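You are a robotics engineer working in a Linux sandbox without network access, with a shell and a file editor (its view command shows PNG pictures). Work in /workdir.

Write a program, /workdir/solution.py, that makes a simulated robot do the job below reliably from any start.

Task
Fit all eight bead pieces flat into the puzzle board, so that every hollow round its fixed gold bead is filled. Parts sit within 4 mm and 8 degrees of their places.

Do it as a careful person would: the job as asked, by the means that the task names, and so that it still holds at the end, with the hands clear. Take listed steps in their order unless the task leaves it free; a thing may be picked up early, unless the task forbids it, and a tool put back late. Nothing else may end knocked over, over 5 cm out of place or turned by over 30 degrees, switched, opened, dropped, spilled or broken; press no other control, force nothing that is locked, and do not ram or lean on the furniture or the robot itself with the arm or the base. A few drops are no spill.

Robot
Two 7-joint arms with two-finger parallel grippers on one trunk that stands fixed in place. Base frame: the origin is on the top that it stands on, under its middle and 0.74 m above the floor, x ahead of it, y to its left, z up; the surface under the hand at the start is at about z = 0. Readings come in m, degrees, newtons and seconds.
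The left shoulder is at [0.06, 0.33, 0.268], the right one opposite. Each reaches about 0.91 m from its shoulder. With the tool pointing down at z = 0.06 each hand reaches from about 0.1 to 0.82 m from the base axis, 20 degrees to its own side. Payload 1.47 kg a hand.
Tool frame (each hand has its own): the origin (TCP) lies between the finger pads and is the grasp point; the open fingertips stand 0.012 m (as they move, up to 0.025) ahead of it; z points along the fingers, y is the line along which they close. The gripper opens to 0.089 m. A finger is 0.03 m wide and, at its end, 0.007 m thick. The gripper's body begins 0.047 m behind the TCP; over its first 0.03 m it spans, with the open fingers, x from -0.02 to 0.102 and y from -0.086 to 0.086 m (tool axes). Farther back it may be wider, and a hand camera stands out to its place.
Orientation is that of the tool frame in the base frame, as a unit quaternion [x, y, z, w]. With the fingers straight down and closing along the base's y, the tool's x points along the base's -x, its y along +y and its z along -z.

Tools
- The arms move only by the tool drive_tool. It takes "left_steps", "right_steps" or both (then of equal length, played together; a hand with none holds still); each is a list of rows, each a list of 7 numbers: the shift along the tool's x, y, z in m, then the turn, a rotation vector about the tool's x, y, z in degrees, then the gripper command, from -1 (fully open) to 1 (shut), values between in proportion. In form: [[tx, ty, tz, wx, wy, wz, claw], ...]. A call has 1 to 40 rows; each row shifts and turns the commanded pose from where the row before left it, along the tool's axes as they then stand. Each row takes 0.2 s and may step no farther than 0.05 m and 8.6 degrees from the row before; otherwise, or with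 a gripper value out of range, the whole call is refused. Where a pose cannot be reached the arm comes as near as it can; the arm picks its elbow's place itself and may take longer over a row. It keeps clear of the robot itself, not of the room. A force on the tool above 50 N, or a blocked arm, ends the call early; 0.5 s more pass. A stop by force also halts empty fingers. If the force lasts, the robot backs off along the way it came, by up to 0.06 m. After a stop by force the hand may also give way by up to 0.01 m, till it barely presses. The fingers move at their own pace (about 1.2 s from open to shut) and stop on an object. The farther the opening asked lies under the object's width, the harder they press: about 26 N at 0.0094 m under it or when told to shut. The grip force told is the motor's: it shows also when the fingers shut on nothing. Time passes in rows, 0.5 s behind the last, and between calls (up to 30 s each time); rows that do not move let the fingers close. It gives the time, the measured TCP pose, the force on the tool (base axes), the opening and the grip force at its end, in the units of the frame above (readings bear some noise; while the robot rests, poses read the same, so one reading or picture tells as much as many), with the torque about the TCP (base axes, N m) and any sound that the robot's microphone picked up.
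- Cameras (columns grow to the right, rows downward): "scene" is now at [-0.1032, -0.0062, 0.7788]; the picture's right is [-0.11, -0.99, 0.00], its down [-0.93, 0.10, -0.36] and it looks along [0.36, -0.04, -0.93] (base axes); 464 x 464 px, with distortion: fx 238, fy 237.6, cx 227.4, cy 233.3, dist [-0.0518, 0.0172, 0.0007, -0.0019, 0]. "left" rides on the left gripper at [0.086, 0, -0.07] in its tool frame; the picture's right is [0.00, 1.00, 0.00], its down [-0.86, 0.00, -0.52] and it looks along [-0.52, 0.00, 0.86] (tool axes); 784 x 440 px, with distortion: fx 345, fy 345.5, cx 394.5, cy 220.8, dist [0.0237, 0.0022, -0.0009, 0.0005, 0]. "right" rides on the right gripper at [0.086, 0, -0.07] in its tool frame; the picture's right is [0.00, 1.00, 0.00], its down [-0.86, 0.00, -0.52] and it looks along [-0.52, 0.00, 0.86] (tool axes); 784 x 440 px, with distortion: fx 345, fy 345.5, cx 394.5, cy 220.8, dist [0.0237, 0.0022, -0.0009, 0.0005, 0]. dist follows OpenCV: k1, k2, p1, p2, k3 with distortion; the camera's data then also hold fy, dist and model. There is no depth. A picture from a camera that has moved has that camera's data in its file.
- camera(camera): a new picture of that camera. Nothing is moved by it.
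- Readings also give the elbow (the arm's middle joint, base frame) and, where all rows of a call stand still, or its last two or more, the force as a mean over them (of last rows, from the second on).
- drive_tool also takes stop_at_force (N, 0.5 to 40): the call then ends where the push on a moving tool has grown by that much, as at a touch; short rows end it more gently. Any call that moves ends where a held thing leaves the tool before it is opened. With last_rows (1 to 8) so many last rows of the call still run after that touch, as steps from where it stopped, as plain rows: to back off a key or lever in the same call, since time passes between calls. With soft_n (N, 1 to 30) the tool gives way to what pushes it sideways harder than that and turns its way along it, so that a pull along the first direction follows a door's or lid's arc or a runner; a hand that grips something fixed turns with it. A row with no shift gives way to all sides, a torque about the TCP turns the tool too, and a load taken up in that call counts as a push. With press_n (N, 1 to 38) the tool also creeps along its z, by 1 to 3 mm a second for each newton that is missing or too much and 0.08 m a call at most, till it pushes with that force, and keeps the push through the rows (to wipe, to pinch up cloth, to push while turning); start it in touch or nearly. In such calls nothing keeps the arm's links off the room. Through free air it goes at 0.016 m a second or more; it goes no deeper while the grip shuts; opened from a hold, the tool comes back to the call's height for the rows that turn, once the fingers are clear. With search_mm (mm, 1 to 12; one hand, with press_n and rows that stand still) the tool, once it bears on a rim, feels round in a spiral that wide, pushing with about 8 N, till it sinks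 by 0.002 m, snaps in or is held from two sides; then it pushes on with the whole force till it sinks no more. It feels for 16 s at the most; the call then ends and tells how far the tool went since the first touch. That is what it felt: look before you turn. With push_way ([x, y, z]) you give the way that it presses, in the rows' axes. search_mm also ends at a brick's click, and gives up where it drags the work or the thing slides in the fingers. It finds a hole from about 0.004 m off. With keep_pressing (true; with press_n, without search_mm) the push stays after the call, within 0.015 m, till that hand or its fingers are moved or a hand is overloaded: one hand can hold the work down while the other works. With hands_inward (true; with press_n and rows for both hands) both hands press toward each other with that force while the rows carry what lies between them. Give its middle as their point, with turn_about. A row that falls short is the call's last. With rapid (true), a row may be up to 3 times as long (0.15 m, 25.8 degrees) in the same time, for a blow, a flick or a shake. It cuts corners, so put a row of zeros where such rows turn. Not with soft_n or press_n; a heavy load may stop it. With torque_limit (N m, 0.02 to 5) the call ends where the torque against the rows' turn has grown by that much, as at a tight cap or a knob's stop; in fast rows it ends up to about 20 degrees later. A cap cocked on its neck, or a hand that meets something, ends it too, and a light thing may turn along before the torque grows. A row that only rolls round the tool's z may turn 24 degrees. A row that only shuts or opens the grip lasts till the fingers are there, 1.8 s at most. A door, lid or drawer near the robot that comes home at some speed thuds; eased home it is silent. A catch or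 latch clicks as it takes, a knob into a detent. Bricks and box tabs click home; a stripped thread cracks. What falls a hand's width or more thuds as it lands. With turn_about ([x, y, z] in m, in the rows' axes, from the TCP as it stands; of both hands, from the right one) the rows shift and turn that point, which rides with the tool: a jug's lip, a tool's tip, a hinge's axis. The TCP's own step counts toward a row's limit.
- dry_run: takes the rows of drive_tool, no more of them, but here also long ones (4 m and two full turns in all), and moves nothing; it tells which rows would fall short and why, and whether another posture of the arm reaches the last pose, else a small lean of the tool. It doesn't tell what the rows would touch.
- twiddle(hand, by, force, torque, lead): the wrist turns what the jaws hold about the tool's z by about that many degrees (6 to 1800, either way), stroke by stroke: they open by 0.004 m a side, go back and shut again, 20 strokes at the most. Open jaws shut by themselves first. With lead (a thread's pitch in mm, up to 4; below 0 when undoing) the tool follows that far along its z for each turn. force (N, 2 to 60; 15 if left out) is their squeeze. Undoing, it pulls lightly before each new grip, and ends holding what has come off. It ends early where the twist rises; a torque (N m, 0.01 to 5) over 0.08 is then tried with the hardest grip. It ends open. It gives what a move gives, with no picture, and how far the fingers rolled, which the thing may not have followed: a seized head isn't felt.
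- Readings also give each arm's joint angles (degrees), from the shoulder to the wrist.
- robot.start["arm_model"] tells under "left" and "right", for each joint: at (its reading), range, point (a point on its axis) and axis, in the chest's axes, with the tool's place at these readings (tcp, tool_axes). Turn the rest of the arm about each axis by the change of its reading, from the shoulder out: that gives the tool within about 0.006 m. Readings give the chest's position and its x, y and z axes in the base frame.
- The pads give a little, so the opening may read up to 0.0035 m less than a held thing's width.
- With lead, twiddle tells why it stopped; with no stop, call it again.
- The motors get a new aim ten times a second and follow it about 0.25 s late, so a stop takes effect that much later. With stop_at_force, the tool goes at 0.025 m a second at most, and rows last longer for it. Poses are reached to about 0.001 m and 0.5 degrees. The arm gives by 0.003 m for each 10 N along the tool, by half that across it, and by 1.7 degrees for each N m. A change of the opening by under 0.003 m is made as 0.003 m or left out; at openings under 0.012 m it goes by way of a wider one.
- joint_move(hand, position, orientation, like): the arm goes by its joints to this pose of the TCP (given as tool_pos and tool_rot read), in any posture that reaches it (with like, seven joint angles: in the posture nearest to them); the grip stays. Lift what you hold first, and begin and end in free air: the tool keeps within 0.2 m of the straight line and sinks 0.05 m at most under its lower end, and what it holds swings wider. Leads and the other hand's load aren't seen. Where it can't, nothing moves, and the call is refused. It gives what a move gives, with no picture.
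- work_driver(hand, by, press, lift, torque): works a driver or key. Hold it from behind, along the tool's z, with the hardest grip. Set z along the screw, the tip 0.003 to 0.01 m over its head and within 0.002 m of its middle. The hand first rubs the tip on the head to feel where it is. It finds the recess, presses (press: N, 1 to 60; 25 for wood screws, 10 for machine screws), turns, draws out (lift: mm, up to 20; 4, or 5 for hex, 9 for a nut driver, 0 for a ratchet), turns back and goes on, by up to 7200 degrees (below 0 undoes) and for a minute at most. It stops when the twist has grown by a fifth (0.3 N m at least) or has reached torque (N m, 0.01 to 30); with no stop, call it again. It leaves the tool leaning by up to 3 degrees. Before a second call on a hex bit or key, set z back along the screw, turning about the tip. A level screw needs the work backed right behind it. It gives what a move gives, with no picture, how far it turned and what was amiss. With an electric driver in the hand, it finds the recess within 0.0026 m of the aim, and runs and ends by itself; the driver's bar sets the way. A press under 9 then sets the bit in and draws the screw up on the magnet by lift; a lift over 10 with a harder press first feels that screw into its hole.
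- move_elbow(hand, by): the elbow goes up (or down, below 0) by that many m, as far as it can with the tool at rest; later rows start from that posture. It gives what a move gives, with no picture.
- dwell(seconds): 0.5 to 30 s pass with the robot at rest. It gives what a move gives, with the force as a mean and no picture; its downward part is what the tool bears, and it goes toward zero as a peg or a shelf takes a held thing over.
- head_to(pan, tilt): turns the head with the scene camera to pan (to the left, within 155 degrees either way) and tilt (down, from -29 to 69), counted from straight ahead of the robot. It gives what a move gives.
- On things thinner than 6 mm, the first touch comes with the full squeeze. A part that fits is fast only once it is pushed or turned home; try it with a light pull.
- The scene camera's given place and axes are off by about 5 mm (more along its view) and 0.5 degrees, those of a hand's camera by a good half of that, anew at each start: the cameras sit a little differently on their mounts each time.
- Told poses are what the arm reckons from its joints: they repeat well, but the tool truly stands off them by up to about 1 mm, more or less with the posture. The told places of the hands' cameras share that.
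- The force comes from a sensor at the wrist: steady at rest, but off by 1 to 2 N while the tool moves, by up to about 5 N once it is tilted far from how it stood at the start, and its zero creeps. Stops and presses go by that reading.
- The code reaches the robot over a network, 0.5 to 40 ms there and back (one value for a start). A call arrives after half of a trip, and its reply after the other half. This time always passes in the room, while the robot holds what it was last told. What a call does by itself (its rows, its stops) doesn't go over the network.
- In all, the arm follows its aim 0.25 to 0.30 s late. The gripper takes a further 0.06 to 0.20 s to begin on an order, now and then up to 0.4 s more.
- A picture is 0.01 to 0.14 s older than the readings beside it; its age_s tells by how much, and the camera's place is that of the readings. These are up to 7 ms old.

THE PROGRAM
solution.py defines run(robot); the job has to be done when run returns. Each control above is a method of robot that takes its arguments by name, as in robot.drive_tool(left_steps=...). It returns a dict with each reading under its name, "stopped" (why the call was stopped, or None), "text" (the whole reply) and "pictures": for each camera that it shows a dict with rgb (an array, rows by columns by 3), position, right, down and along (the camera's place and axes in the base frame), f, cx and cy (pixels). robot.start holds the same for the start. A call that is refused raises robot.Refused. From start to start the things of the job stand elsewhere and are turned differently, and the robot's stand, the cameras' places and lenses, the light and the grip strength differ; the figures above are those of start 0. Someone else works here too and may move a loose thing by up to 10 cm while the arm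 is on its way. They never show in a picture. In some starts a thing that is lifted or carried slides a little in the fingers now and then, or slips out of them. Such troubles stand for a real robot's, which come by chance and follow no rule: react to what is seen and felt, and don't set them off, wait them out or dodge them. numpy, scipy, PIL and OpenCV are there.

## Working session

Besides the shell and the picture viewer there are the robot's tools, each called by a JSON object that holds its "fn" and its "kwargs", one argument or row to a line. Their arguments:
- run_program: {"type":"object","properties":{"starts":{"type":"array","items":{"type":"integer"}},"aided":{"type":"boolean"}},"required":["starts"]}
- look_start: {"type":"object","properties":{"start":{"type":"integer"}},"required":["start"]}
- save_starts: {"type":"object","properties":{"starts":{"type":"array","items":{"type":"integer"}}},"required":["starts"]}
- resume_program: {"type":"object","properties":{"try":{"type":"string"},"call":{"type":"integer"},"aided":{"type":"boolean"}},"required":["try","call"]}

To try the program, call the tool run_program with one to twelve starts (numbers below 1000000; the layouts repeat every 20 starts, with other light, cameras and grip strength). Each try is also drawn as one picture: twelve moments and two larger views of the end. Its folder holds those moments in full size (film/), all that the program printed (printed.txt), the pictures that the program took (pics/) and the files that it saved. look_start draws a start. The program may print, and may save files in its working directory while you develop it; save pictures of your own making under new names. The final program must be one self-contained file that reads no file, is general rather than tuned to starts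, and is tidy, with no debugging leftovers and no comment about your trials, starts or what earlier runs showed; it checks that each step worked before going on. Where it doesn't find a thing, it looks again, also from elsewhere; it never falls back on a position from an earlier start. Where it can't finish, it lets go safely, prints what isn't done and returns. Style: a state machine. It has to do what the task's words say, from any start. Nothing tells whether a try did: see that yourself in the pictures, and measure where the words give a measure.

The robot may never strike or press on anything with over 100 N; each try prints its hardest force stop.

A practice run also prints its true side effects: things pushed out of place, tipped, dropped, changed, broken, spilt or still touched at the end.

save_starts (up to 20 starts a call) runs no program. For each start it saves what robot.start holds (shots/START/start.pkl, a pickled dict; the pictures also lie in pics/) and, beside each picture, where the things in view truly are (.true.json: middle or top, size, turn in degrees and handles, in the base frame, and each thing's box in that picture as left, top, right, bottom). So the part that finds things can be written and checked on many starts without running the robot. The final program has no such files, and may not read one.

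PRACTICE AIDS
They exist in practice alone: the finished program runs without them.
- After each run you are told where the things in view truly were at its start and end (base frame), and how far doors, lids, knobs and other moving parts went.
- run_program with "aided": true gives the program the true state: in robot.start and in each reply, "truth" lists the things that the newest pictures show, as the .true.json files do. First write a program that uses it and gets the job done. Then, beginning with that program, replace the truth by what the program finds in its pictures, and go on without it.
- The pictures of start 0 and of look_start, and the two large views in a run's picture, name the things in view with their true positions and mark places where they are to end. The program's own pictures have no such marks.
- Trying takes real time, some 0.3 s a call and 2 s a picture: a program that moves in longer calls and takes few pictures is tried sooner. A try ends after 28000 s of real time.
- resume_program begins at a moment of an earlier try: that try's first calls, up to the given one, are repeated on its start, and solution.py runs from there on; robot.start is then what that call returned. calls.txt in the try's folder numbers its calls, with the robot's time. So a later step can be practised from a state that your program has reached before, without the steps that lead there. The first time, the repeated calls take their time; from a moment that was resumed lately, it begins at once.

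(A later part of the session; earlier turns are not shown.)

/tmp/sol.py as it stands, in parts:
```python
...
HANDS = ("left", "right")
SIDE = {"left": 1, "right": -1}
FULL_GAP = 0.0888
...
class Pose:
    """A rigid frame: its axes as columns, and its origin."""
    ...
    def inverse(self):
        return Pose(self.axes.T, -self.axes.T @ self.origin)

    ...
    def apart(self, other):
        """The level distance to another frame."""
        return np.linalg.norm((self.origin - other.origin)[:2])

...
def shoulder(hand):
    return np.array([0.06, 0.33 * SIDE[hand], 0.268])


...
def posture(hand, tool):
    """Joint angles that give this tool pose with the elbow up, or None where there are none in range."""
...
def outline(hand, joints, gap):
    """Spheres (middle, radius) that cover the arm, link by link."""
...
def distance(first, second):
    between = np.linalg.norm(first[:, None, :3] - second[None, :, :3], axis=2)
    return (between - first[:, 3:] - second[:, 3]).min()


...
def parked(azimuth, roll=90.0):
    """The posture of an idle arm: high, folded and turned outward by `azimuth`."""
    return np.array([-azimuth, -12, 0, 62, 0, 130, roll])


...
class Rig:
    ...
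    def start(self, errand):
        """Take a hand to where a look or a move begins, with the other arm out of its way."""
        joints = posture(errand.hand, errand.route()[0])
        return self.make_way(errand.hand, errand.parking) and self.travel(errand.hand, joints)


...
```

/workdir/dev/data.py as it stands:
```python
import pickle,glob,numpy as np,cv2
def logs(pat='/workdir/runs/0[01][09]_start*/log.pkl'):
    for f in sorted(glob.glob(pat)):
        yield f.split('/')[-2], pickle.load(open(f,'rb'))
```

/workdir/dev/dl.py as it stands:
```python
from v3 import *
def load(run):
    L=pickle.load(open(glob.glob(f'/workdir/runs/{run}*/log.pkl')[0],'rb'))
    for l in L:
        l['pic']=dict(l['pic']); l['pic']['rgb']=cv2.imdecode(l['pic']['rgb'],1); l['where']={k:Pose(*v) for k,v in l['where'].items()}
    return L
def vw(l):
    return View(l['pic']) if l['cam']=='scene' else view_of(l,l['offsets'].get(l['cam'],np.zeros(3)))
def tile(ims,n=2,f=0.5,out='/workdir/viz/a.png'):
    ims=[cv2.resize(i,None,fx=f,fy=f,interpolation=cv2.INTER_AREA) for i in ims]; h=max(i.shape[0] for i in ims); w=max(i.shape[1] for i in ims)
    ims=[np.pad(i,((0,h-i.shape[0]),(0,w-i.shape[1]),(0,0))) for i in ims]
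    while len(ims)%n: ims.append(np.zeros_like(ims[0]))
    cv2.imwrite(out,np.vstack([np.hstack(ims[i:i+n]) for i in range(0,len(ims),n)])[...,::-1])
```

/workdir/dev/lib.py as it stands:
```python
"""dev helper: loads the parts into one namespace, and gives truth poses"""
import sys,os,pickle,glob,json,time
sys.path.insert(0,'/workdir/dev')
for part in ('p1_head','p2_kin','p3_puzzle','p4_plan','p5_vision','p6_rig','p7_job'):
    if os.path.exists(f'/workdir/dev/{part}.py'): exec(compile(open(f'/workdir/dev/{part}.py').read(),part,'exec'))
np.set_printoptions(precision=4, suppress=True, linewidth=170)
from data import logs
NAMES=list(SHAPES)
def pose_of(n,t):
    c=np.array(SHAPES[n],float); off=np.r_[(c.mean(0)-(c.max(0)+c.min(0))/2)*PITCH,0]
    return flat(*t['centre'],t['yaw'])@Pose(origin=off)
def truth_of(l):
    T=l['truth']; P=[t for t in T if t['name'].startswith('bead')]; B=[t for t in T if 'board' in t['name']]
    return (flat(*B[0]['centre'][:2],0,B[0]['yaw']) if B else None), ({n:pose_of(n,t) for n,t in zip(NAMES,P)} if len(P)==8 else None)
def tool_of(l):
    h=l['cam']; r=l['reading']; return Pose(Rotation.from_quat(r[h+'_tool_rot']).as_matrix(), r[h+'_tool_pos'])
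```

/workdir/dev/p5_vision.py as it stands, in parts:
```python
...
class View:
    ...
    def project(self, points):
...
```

View /workdir/viz/a.png

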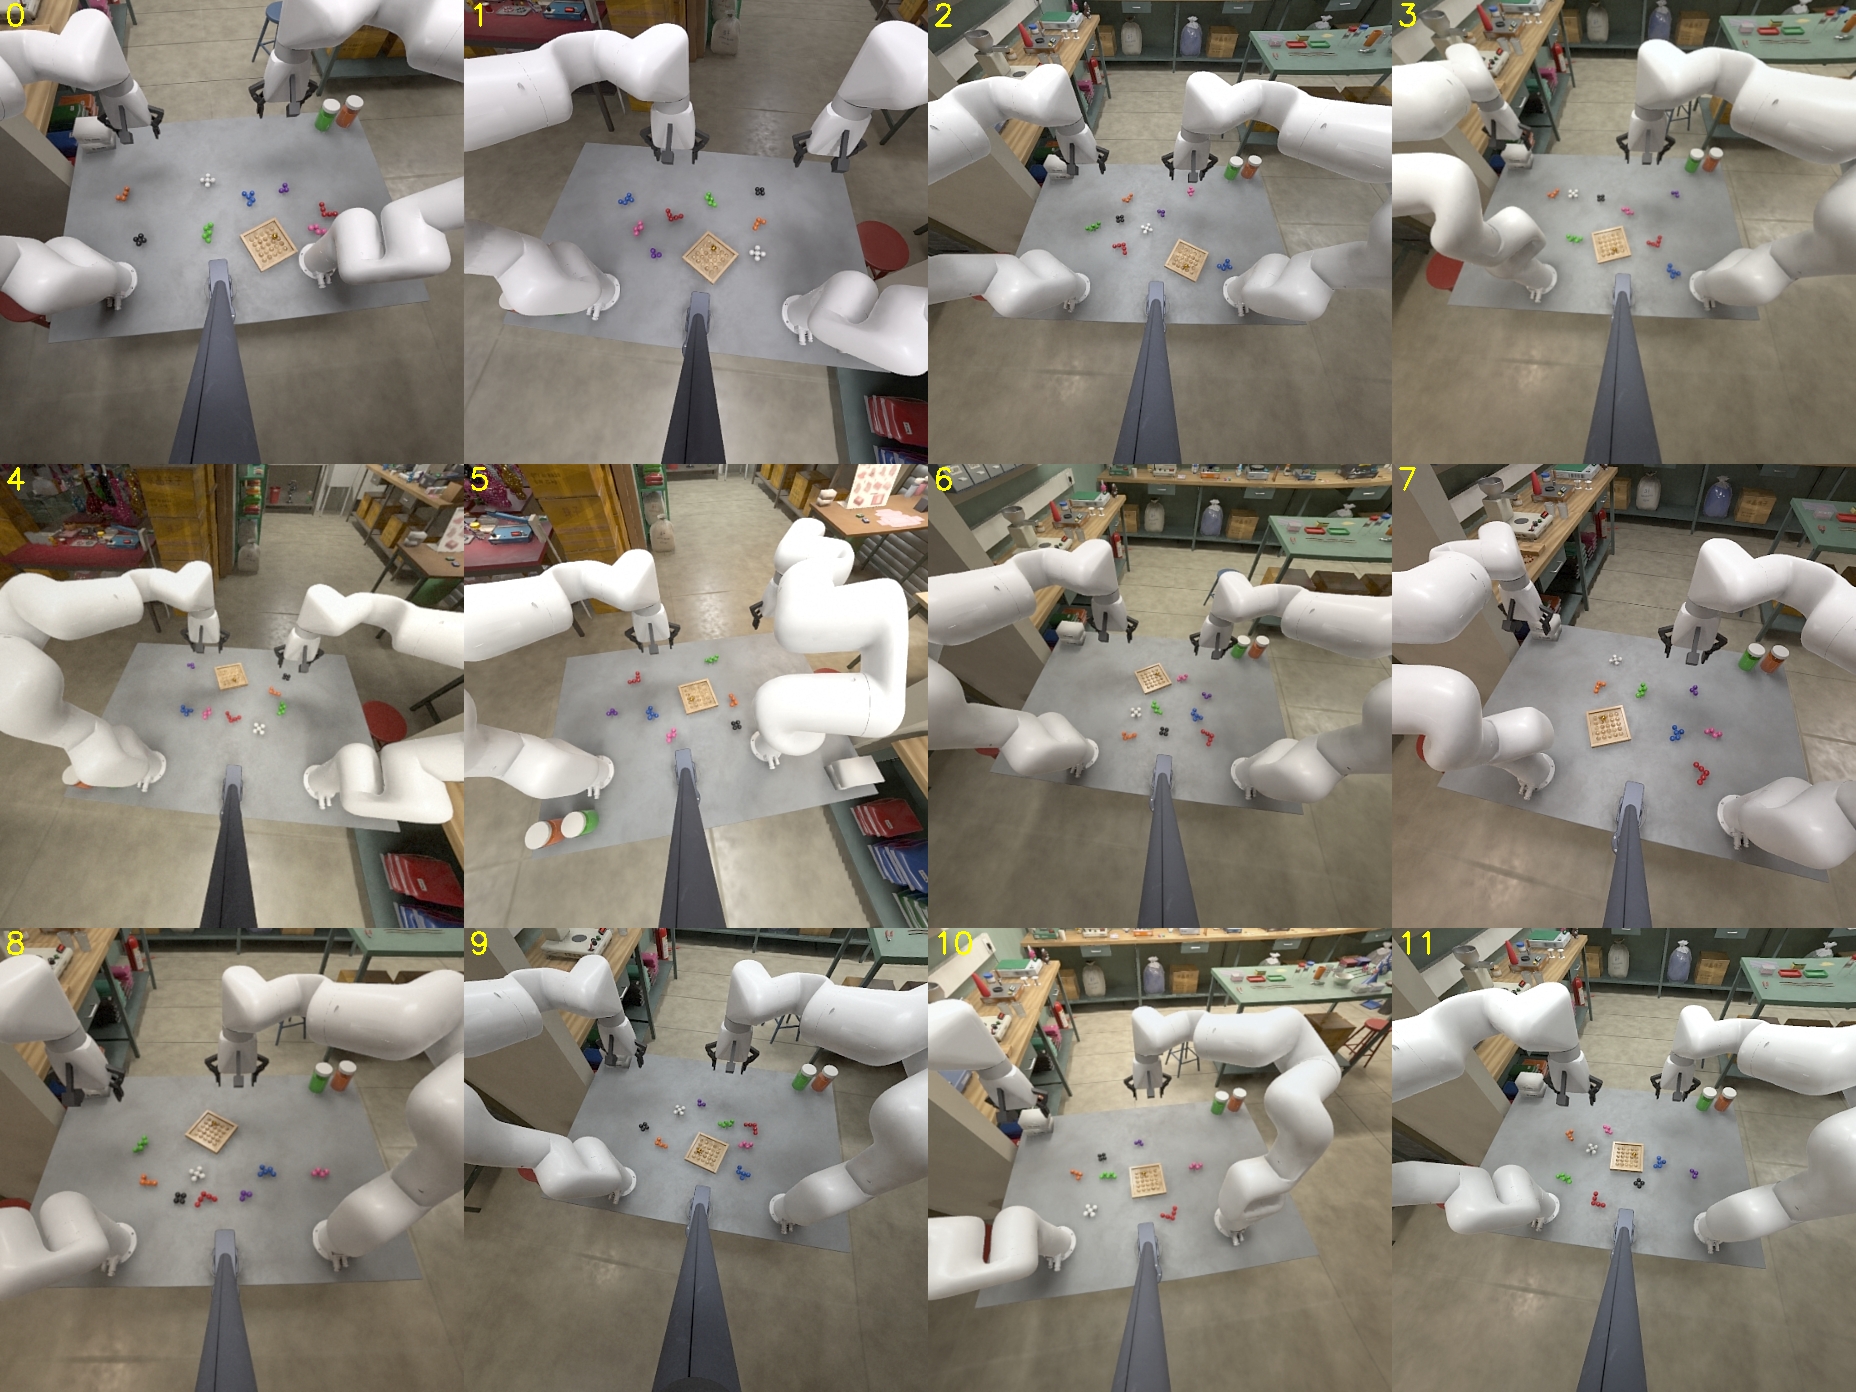

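View /workdir/viz/b.png

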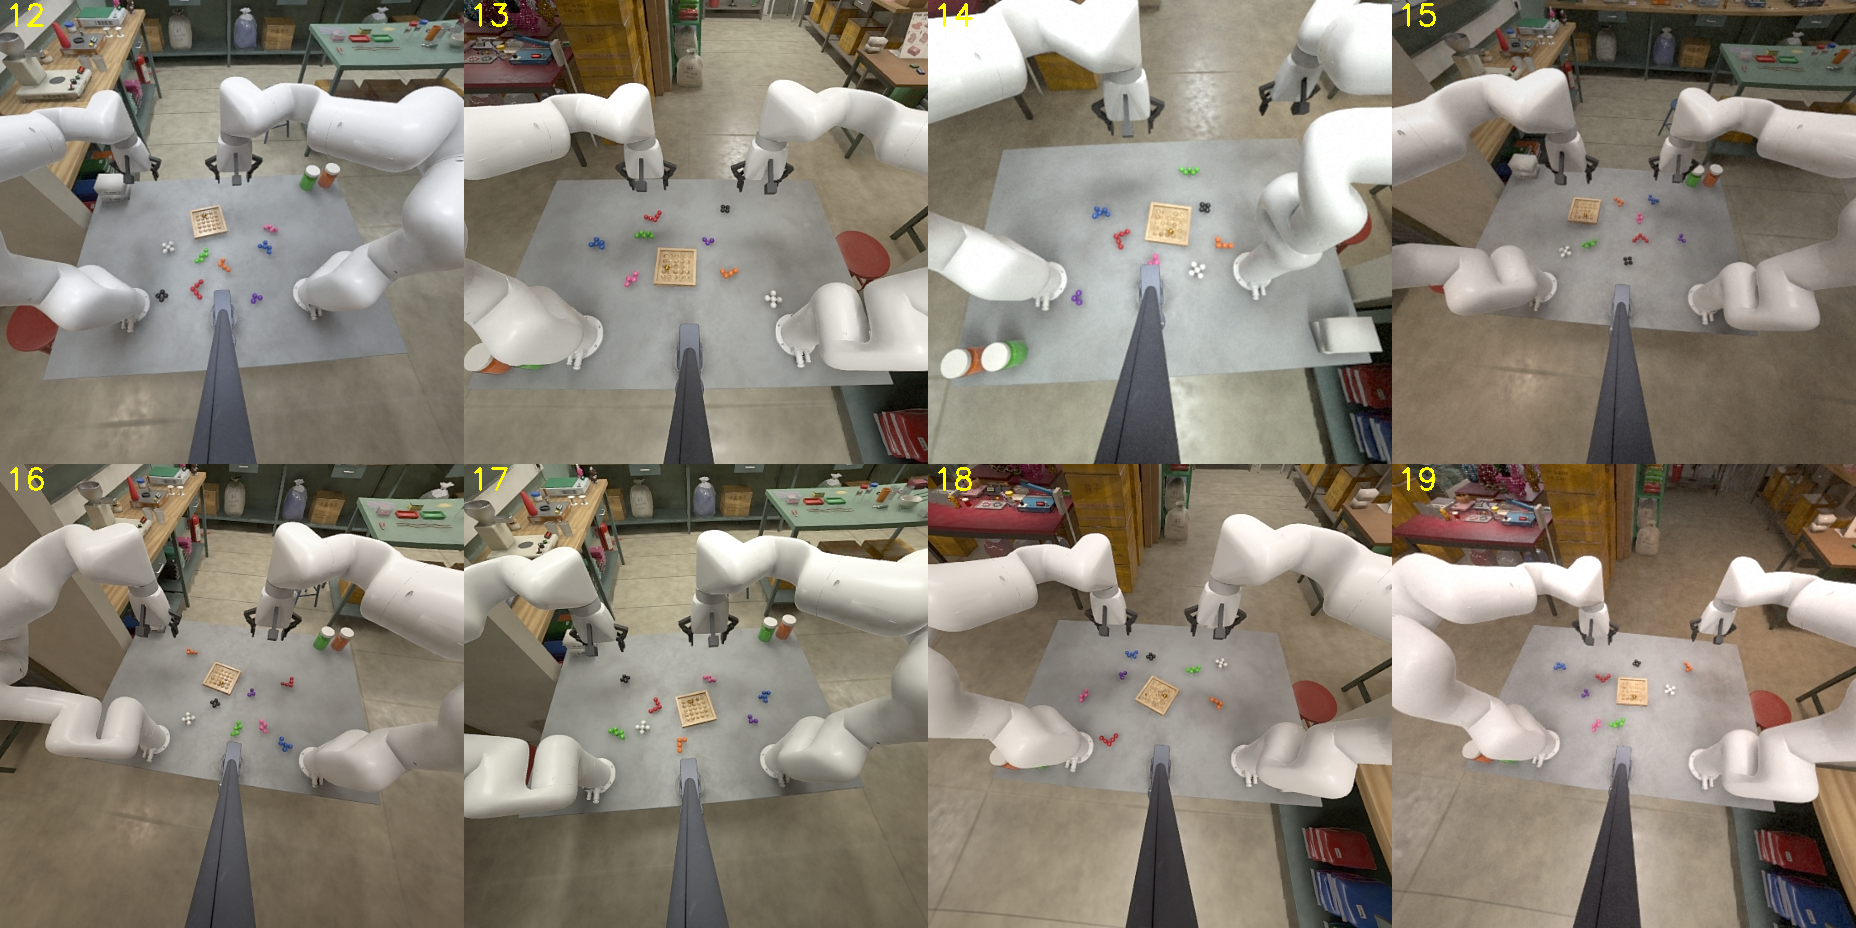

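```bash
cd /workdir/dev; cat > a5.py <<'EOF'
from dl import *
ims=[]
for run,ks in (('012_start100',(0,1,2,3)),('012_start114',(0,1)),('012_start113',(0,)),('012_start105',(0,4))):
    L=load(run)
    for k in ks:
        l=L[k]; v=vw(l); im=np.uint8(255*(l['pic']['rgb']/255.)**0.7); im=cv2.resize(im,None,fx=1.3,fy=1.3)
        if l['cam']=='scene' or k==3 or (k==4):
            for y in (0.5,0.6,0.7,0.8,-0.5,-0.6,-0.7,-0.8):
                P=np.array([(x,y,0) for x in np.arange(-0.3,0.81,0.1)]); ok=(v.camera.inverse()@P)[:,2]>0.1
                for u in v.project(P[ok]): cv2.circle(im,tuple(np.int32(u*1.3)),2,(255,0,0) if abs(y)==0.7 else (0,0,255),-1)
            cv2.putText(im,run[-3:]+' %d'%k,(5,25),0,1,(255,255,0),2); ims.append(im)
tile([ims[0],ims[2],ims[3],ims[4],ims[1],ims[5]],2,0.9)
EOF
python a5.py
```

```text
(no output)
```

View /workdir/viz/a.png

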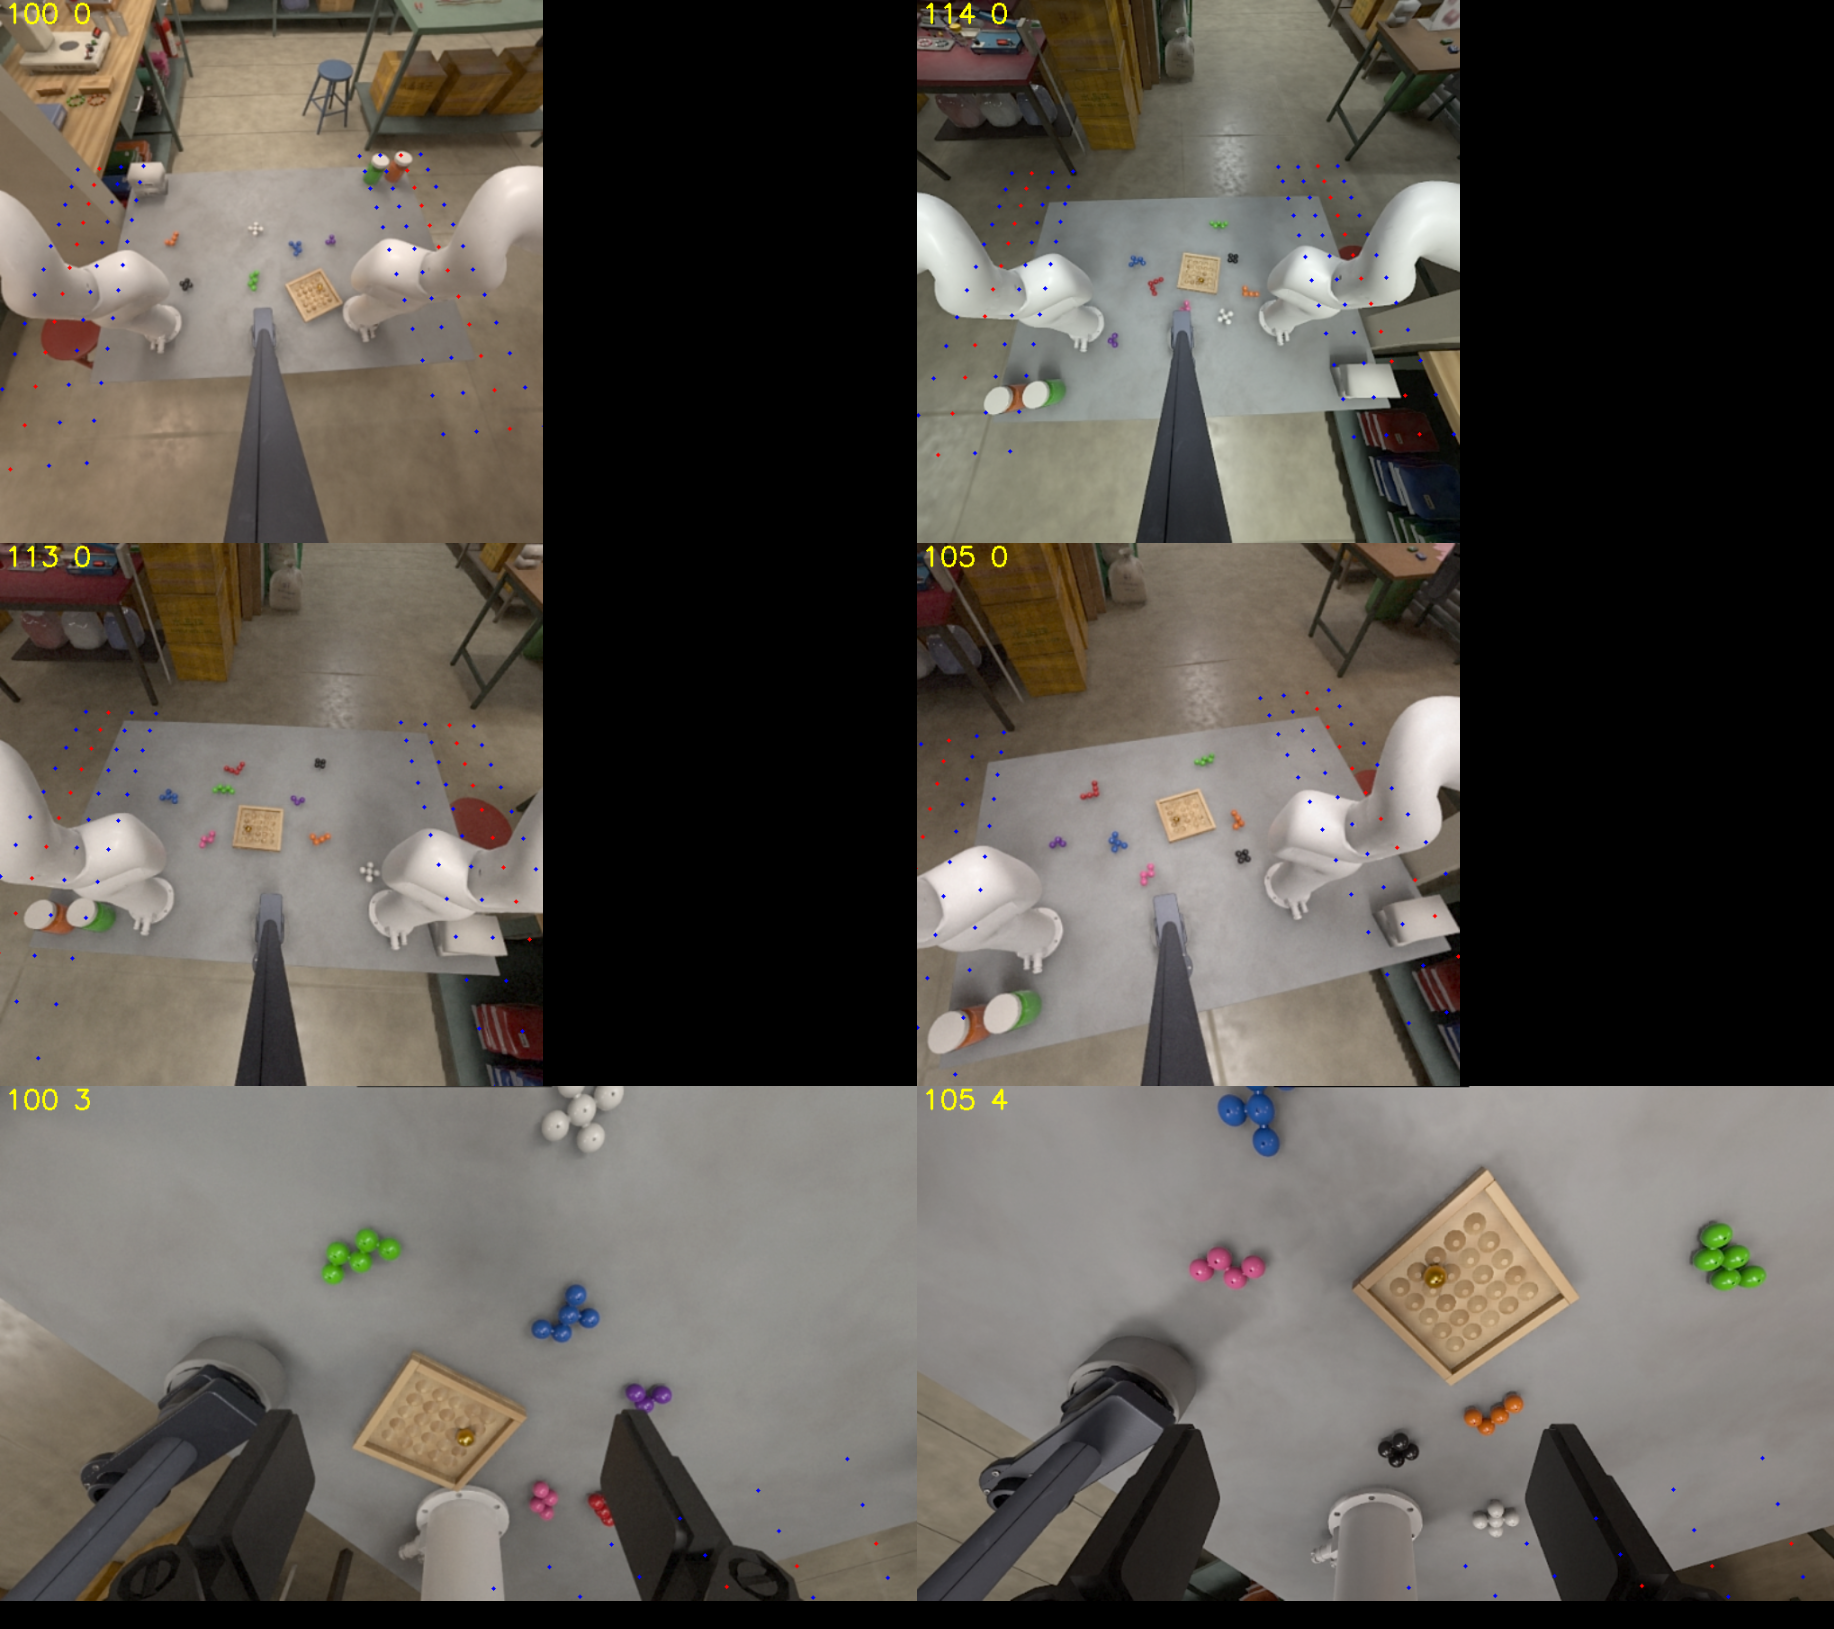

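```bash
cd /workdir/dev; cat > k1.py <<'EOF'
from lib import *
def ext(h,q):
    P=np.vstack(outline(h,q,FULL_GAP)); return P
print('start extents',[round(float(max((SIDE[h]*ext(h,np.array(st[h+'_joint angles']))[:,1]+ext(h,np.array(st[h+'_joint angles']))[:,3]).max() for h in HANDS)),3) for st in [pickle.load(open(f'/workdir/shots/{s}/start.pkl','rb')) for s in range(20)]])
def rad(q):
    P=ext('left',q); d=P[:,:2]-shoulder('left')[:2]; return (np.linalg.norm(d,axis=1)+P[:,3]).max(),(P[:,2]+P[:,3]).max(),(d[:,0]+P[:,3]).max(),(d[:,0]-P[:,3]).min()
def selfc(q):
    p=outline('left',q,FULL_GAP); return distance(p[7][6:],np.vstack(p[:4]))
print('old',rad(parked(0)),rad(parked(0,0)))
R=[]
for q2 in (-40,-35,-30,-25,-20):
  for q4 in (30,40,50,60,70):
    for q6 in (110,120,130,140):
      for roll in (0,):
        q=np.array([0,q2,0,q4,0,q6,roll]); r=rad(q); worst=max(rad(np.r_[q[:6],a])[0] for a in(-120,-60,0,60,120))
        R.append((round(worst,3),q2,q4,q6,np.round(r,3),round(min(selfc(np.r_[q[:6],a]) for a in(-120,-60,0,60,120)),3)))
for r in sorted(R,key=lambda r:r[0])[:30]: print(*r)
EOF
python k1.py
```

```text
start extents [0.555, 0.551, 0.498, 0.509, 0.546, 0.444, 0.485, 0.491, 0.592, 0.527, 0.631, 0.536, 0.468, 0.552, 0.494, 0.529, 0.643, 0.597, 0.489, 0.508]
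old (np.float64(0.36756452688549585), np.float64(0.89711241588661), np.float64(0.36756452688549585), np.float64(-0.11591812540960349)) (np.float64(0.3929245268854959), np.float64(0.89711241588661), np.float64(0.3929245268854959), np.float64(-0.11591812540960349))
0.186 -20 30 140 [ 0.186  1.002  0.186 -0.17 ] 0.045
0.189 -25 40 140 [ 0.189  0.991  0.184 -0.186] 0.045
0.198 -25 40 130 [ 0.196  1.002  0.196 -0.186] 0.06
0.204 -25 30 110 [ 0.204  1.025  0.156 -0.204] 0.088
0.204 -25 30 120 [ 0.204  1.018  0.146 -0.204] 0.075
0.204 -25 30 130 [ 0.204  1.009  0.139 -0.204] 0.06
0.204 -25 30 140 [ 0.204  0.999  0.135 -0.204] 0.045
0.204 -20 30 130 [ 0.194  1.013  0.194 -0.17 ] 0.06
0.21 -30 50 130 [ 0.21   0.986  0.197 -0.201] 0.06
0.21 -30 50 140 [ 0.21   0.974  0.182 -0.201] 0.045
0.215 -30 50 120 [ 0.21   0.997  0.205 -0.201] 0.075
0.219 -25 40 120 [ 0.2    1.012  0.2   -0.186] 0.075
0.22 -30 40 110 [ 0.22   1.017  0.158 -0.22 ] 0.088
0.22 -30 40 120 [ 0.22   1.009  0.144 -0.22 ] 0.075
0.22 -30 40 130 [ 0.22   1.     0.144 -0.22 ] 0.06
0.22 -30 40 140 [ 0.22   0.989  0.136 -0.22 ] 0.045
0.22 -30 60 140 [ 0.22   0.949  0.22  -0.201] 0.045
0.221 -20 30 120 [ 0.199  1.022  0.194 -0.17 ] 0.075
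0.227 -25 50 140 [ 0.227  0.971  0.227 -0.179] 0.045
0.23 -35 60 120 [ 0.23   0.977  0.208 -0.223] 0.075
0.23 -35 60 130 [ 0.23   0.965  0.196 -0.223] 0.06
0.23 -35 60 140 [ 0.23   0.953  0.178 -0.223] 0.045
0.23 -35 70 140 [ 0.23   0.922  0.212 -0.223] 0.045
0.23 -20 30 110 [ 0.214  1.03   0.208 -0.17 ] 0.088
0.231 -35 60 110 [ 0.23   0.987  0.212 -0.223] 0.088
0.232 -30 50 110 [ 0.21   1.007  0.205 -0.201] 0.088
0.232 -25 40 110 [ 0.213  1.021  0.207 -0.186] 0.088
0.232 -20 40 140 [ 0.232  0.988  0.232 -0.155] 0.045
0.235 -35 50 110 [ 0.235  1.003  0.158 -0.235] 0.088
0.235 -35 50 120 [ 0.235  0.995  0.151 -0.235] 0.075
```

```bash
cd /workdir/dev; cat > k2.py <<'EOF'
from lib import *
def layout(s):
    T=[]
    for f in glob.glob(f'/workdir/runs/01[012]_start1{s:02d}/log.pkl'):
        for l in pickle.load(open(f,'rb')):
            B,P=truth_of(l)
            if B and P: return B,P
    f=glob.glob(f'/workdir/shots/{s}/**/*scene.true.json',recursive=True)[0]; return truth_of(dict(truth=json.load(open(f))['things']))
if __name__=='__main__':
  LAY={}
  for s in range(20):
    B,P=layout(s); LAY[s]=(B,P)
    print(s,'board',B.origin[:2],[(n,np.round(p.origin[:2],3).tolist(),round(float(min(p.apart(Pose(origin=shoulder(h))) for h in HANDS)),3),round(float(p.apart(Pose())),3),round(p.origin[2],3)) for n,p in P.items() if min(p.apart(Pose(origin=shoulder(h))) for h in HANDS)<0.25 or p.apart(Pose())<0.17 or p.origin[2]>0.012] if P else None)
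EOF
python k2.py | sed 's/np.float64//g'
```

```text
0 board [ 0.135 -0.174] [('red', [0.237, -0.408], 0.193, 0.471, (0.01)), ('pink', [0.171, -0.355], 0.114, 0.394, (0.01)), ('black', [0.195, 0.261], 0.152, 0.326, (0.01))]
1 board [ 0.226 -0.022] [('white', [0.259, -0.19], 0.243, 0.321, (0.01)), ('purple', [0.215, 0.175], 0.219, 0.277, (0.01))]
2 board [ 0.192 -0.127] [('blue', [0.17, -0.291], 0.116, 0.337, (0.01))]
3 board [0.224 0.059] [('blue', [0.114, -0.203], 0.138, 0.233, (0.01)), ('green', [0.244, 0.223], 0.213, 0.331, (0.01))]
4 board [0.537 0.049] []
5 board [ 0.32  -0.098] [('orange', [0.275, -0.248], 0.23, 0.37, (0.01)), ('white', [0.196, -0.412], 0.159, 0.456, (0.01)), ('purple', [0.3, 0.28], 0.245, 0.41, (0.01)), ('pink', [0.16, 0.038], 0.309, 0.164, (0.01)), ('black', [0.161, -0.233], 0.14, 0.283, (0.01))]
6 board [0.468 0.096] [('red', [0.193, -0.179], 0.201, 0.263, (0.01)), ('orange', [0.157, 0.159], 0.196, 0.224, (0.01))]
7 board [0.273 0.134] [('red', [0.17, -0.213], 0.16, 0.273, (0.01)), ('black', [0.215, 0.361], 0.158, 0.42, (0.01))]
8 board [0.467 0.045] [('orange', [0.264, 0.26], 0.216, 0.371, (0.01)), ('pink', [0.288, -0.333], 0.228, 0.44, (0.01)), ('black', [0.202, 0.145], 0.233, 0.249, (0.01))]
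9 board [0.246 0.006] [('orange', [0.254, 0.209], 0.229, 0.329, (0.01)), ('blue', [0.179, -0.151], 0.215, 0.234, (0.01))]
10 board [ 0.276 -0.024] [('red', [0.116, -0.1], 0.237, 0.153, (0.01)), ('blue', [0.275, -0.425], 0.235, 0.506, (0.01)), ('white', [0.171, 0.216], 0.159, 0.275, (0.01))]
11 board [0.334 0.022] [('red', [0.114, 0.123], 0.214, 0.168, (0.01)), ('green', [0.197, 0.28], 0.145, 0.342, (0.01)), ('purple', [0.287, -0.28], 0.232, 0.4, (0.01))]
12 board [0.405 0.048] [('red', [0.106, 0.093], 0.242, 0.141, (0.01)), ('blue', [0.266, -0.191], 0.248, 0.327, (0.01)), ('purple', [0.059, -0.124], 0.206, 0.137, (0.01)), ('black', [0.089, 0.224], 0.11, 0.241, (0.01))]
13 board [0.296 0.048] [('white', [0.173, -0.281], 0.123, 0.33, (0.01)), ('pink', [0.25, 0.202], 0.229, 0.321, (0.01))]
14 board [ 0.237 -0.07 ] [('orange', [0.155, -0.246], 0.127, 0.291, (0.01)), ('white', [0.071, -0.149], 0.181, 0.165, (0.01)), ('purple', [0.002, 0.229], 0.116, 0.229, (0.01)), ('pink', [0.102, -0.012], 0.321, 0.103, (0.01))]
15 board [0.451 0.214] [('white', [0.222, 0.265], 0.175, 0.346, (0.01))]
16 board [0.399 0.099] [('blue', [0.117, -0.207], 0.135, 0.238, (0.01)), ('green', [0.155, -0.003], 0.34, 0.155, (0.01)), ('white', [0.169, 0.212], 0.161, 0.271, (0.01)), ('pink', [0.183, -0.114], 0.249, 0.216, (0.01))]
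17 board [ 0.303 -0.044] [('orange', [0.155, 0.024], 0.32, 0.157, (0.01)), ('green', [0.22, 0.275], 0.169, 0.352, (0.01)), ('white', [0.235, 0.174], 0.234, 0.292, (0.01)), ('purple', [0.233, -0.274], 0.182, 0.359, (0.01))]
18 board [0.315 0.034] [('red', [0.102, 0.211], 0.126, 0.234, (0.01)), ('pink', [0.288, 0.359], 0.23, 0.46, (0.01))]
19 board [ 0.36  -0.009] [('pink', [0.171, 0.131], 0.228, 0.215, (0.01))]
```

```bash
cd /workdir/dev; cat > k3.py <<'EOF'
from lib import *
for f in sorted(glob.glob('/workdir/runs/01[12]_start*/log.pkl')):
    L=pickle.load(open(f,'rb')); E=[];Q=[]
    for l in L:
        h=l['cam']
        if h=='scene': continue
        q=np.array(l['reading'][h+'_joint angles']); P=np.vstack(outline(h,q,l['reading'][h+'_finger_gap'])); e=(SIDE[h]*P[:,1]+P[:,3]).max()
        m=posture(h,tool_of(l)); e0=np.nan
        if m is not None: P=np.vstack(outline(h,m,l['reading'][h+'_finger_gap'])); e0=(SIDE[h]*P[:,1]+P[:,3]).max()
        E.append((round(e,3),round(e0,3),l['tag'],q[2])); Q.append(q[2])
    print(f.split('/')[-2],sorted(E)[-2:],'q3',np.percentile(Q,[0,10,50,90,100]).round())
EOF
python k3.py | sed 's/np.float64//g'
```

```text
011_start108 [((0.472), (0.474), 'APPROACH', (1.7)), ((0.482), (0.484), 'APPROACH', (1.8))] q3 [-48. -16.   0.  14.  26.]
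011_start118 [((0.459), (0.462), 'CARRY', (1.6)), ((0.478), (0.479), 'APPROACH', (0.1))] q3 [-4. -0.  3. 19. 32.]
012_start100 [((0.503), (0.503), 'APPROACH', (0.7)), ((0.504), (0.504), 'PICK', (0.2))] q3 [-31.  -2.   4.  22.  32.]
012_start102 [((0.537), (0.52), 'CALIBRATE', (-11.5)), ((0.57), (0.537), 'CALIBRATE', (-24.9))] q3 [-25.  -3.   2.  27.  31.]
012_start103 [((0.486), (0.486), 'APPROACH', (5.9)), ((0.505), (0.503), 'APPROACH', (-0.7))] q3 [-7. -0.  6. 31. 36.]
012_start105 [((0.539), (0.539), 'APPROACH', (0.1)), ((0.608), (0.608), 'SURVEY', (-0.5))] q3 [-20. -17.   0.   3.  30.]
012_start107 [((0.478), (0.478), 'CALIBRATE', (0.1)), ((0.48), (0.465), 'CHECK', (-9.6))] q3 [-10.  -0.   2.  24.  27.]
012_start110 [((0.466), (0.467), 'APPROACH', (0.3)), ((0.609), (0.609), 'SURVEY', (-0.6))] q3 [-8. -1.  2. 20. 30.]
012_start111 [((0.437), (0.437), 'PICK', (0.7)), ((0.438), (0.439), 'APPROACH', (0.7))] q3 [-30. -23.   1.  14.  24.]
012_start112 [((0.517), (0.517), 'PICK', (2.3)), ((0.557), (0.558), 'APPROACH', (2.0))] q3 [-24.  -4.   1.  13.  23.]
012_start113 [((0.463), (0.467), 'CARRY', (2.4)), ((0.492), (0.498), 'APPROACH', (3.0))] q3 [-16.  -6.   2.  13.  29.]
012_start114 [((0.529), (0.529), 'CARRY', (-0.4)), ((0.564), (0.564), 'APPROACH', (0.0))] q3 [-35.  -8.   2.  14.  25.]
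```

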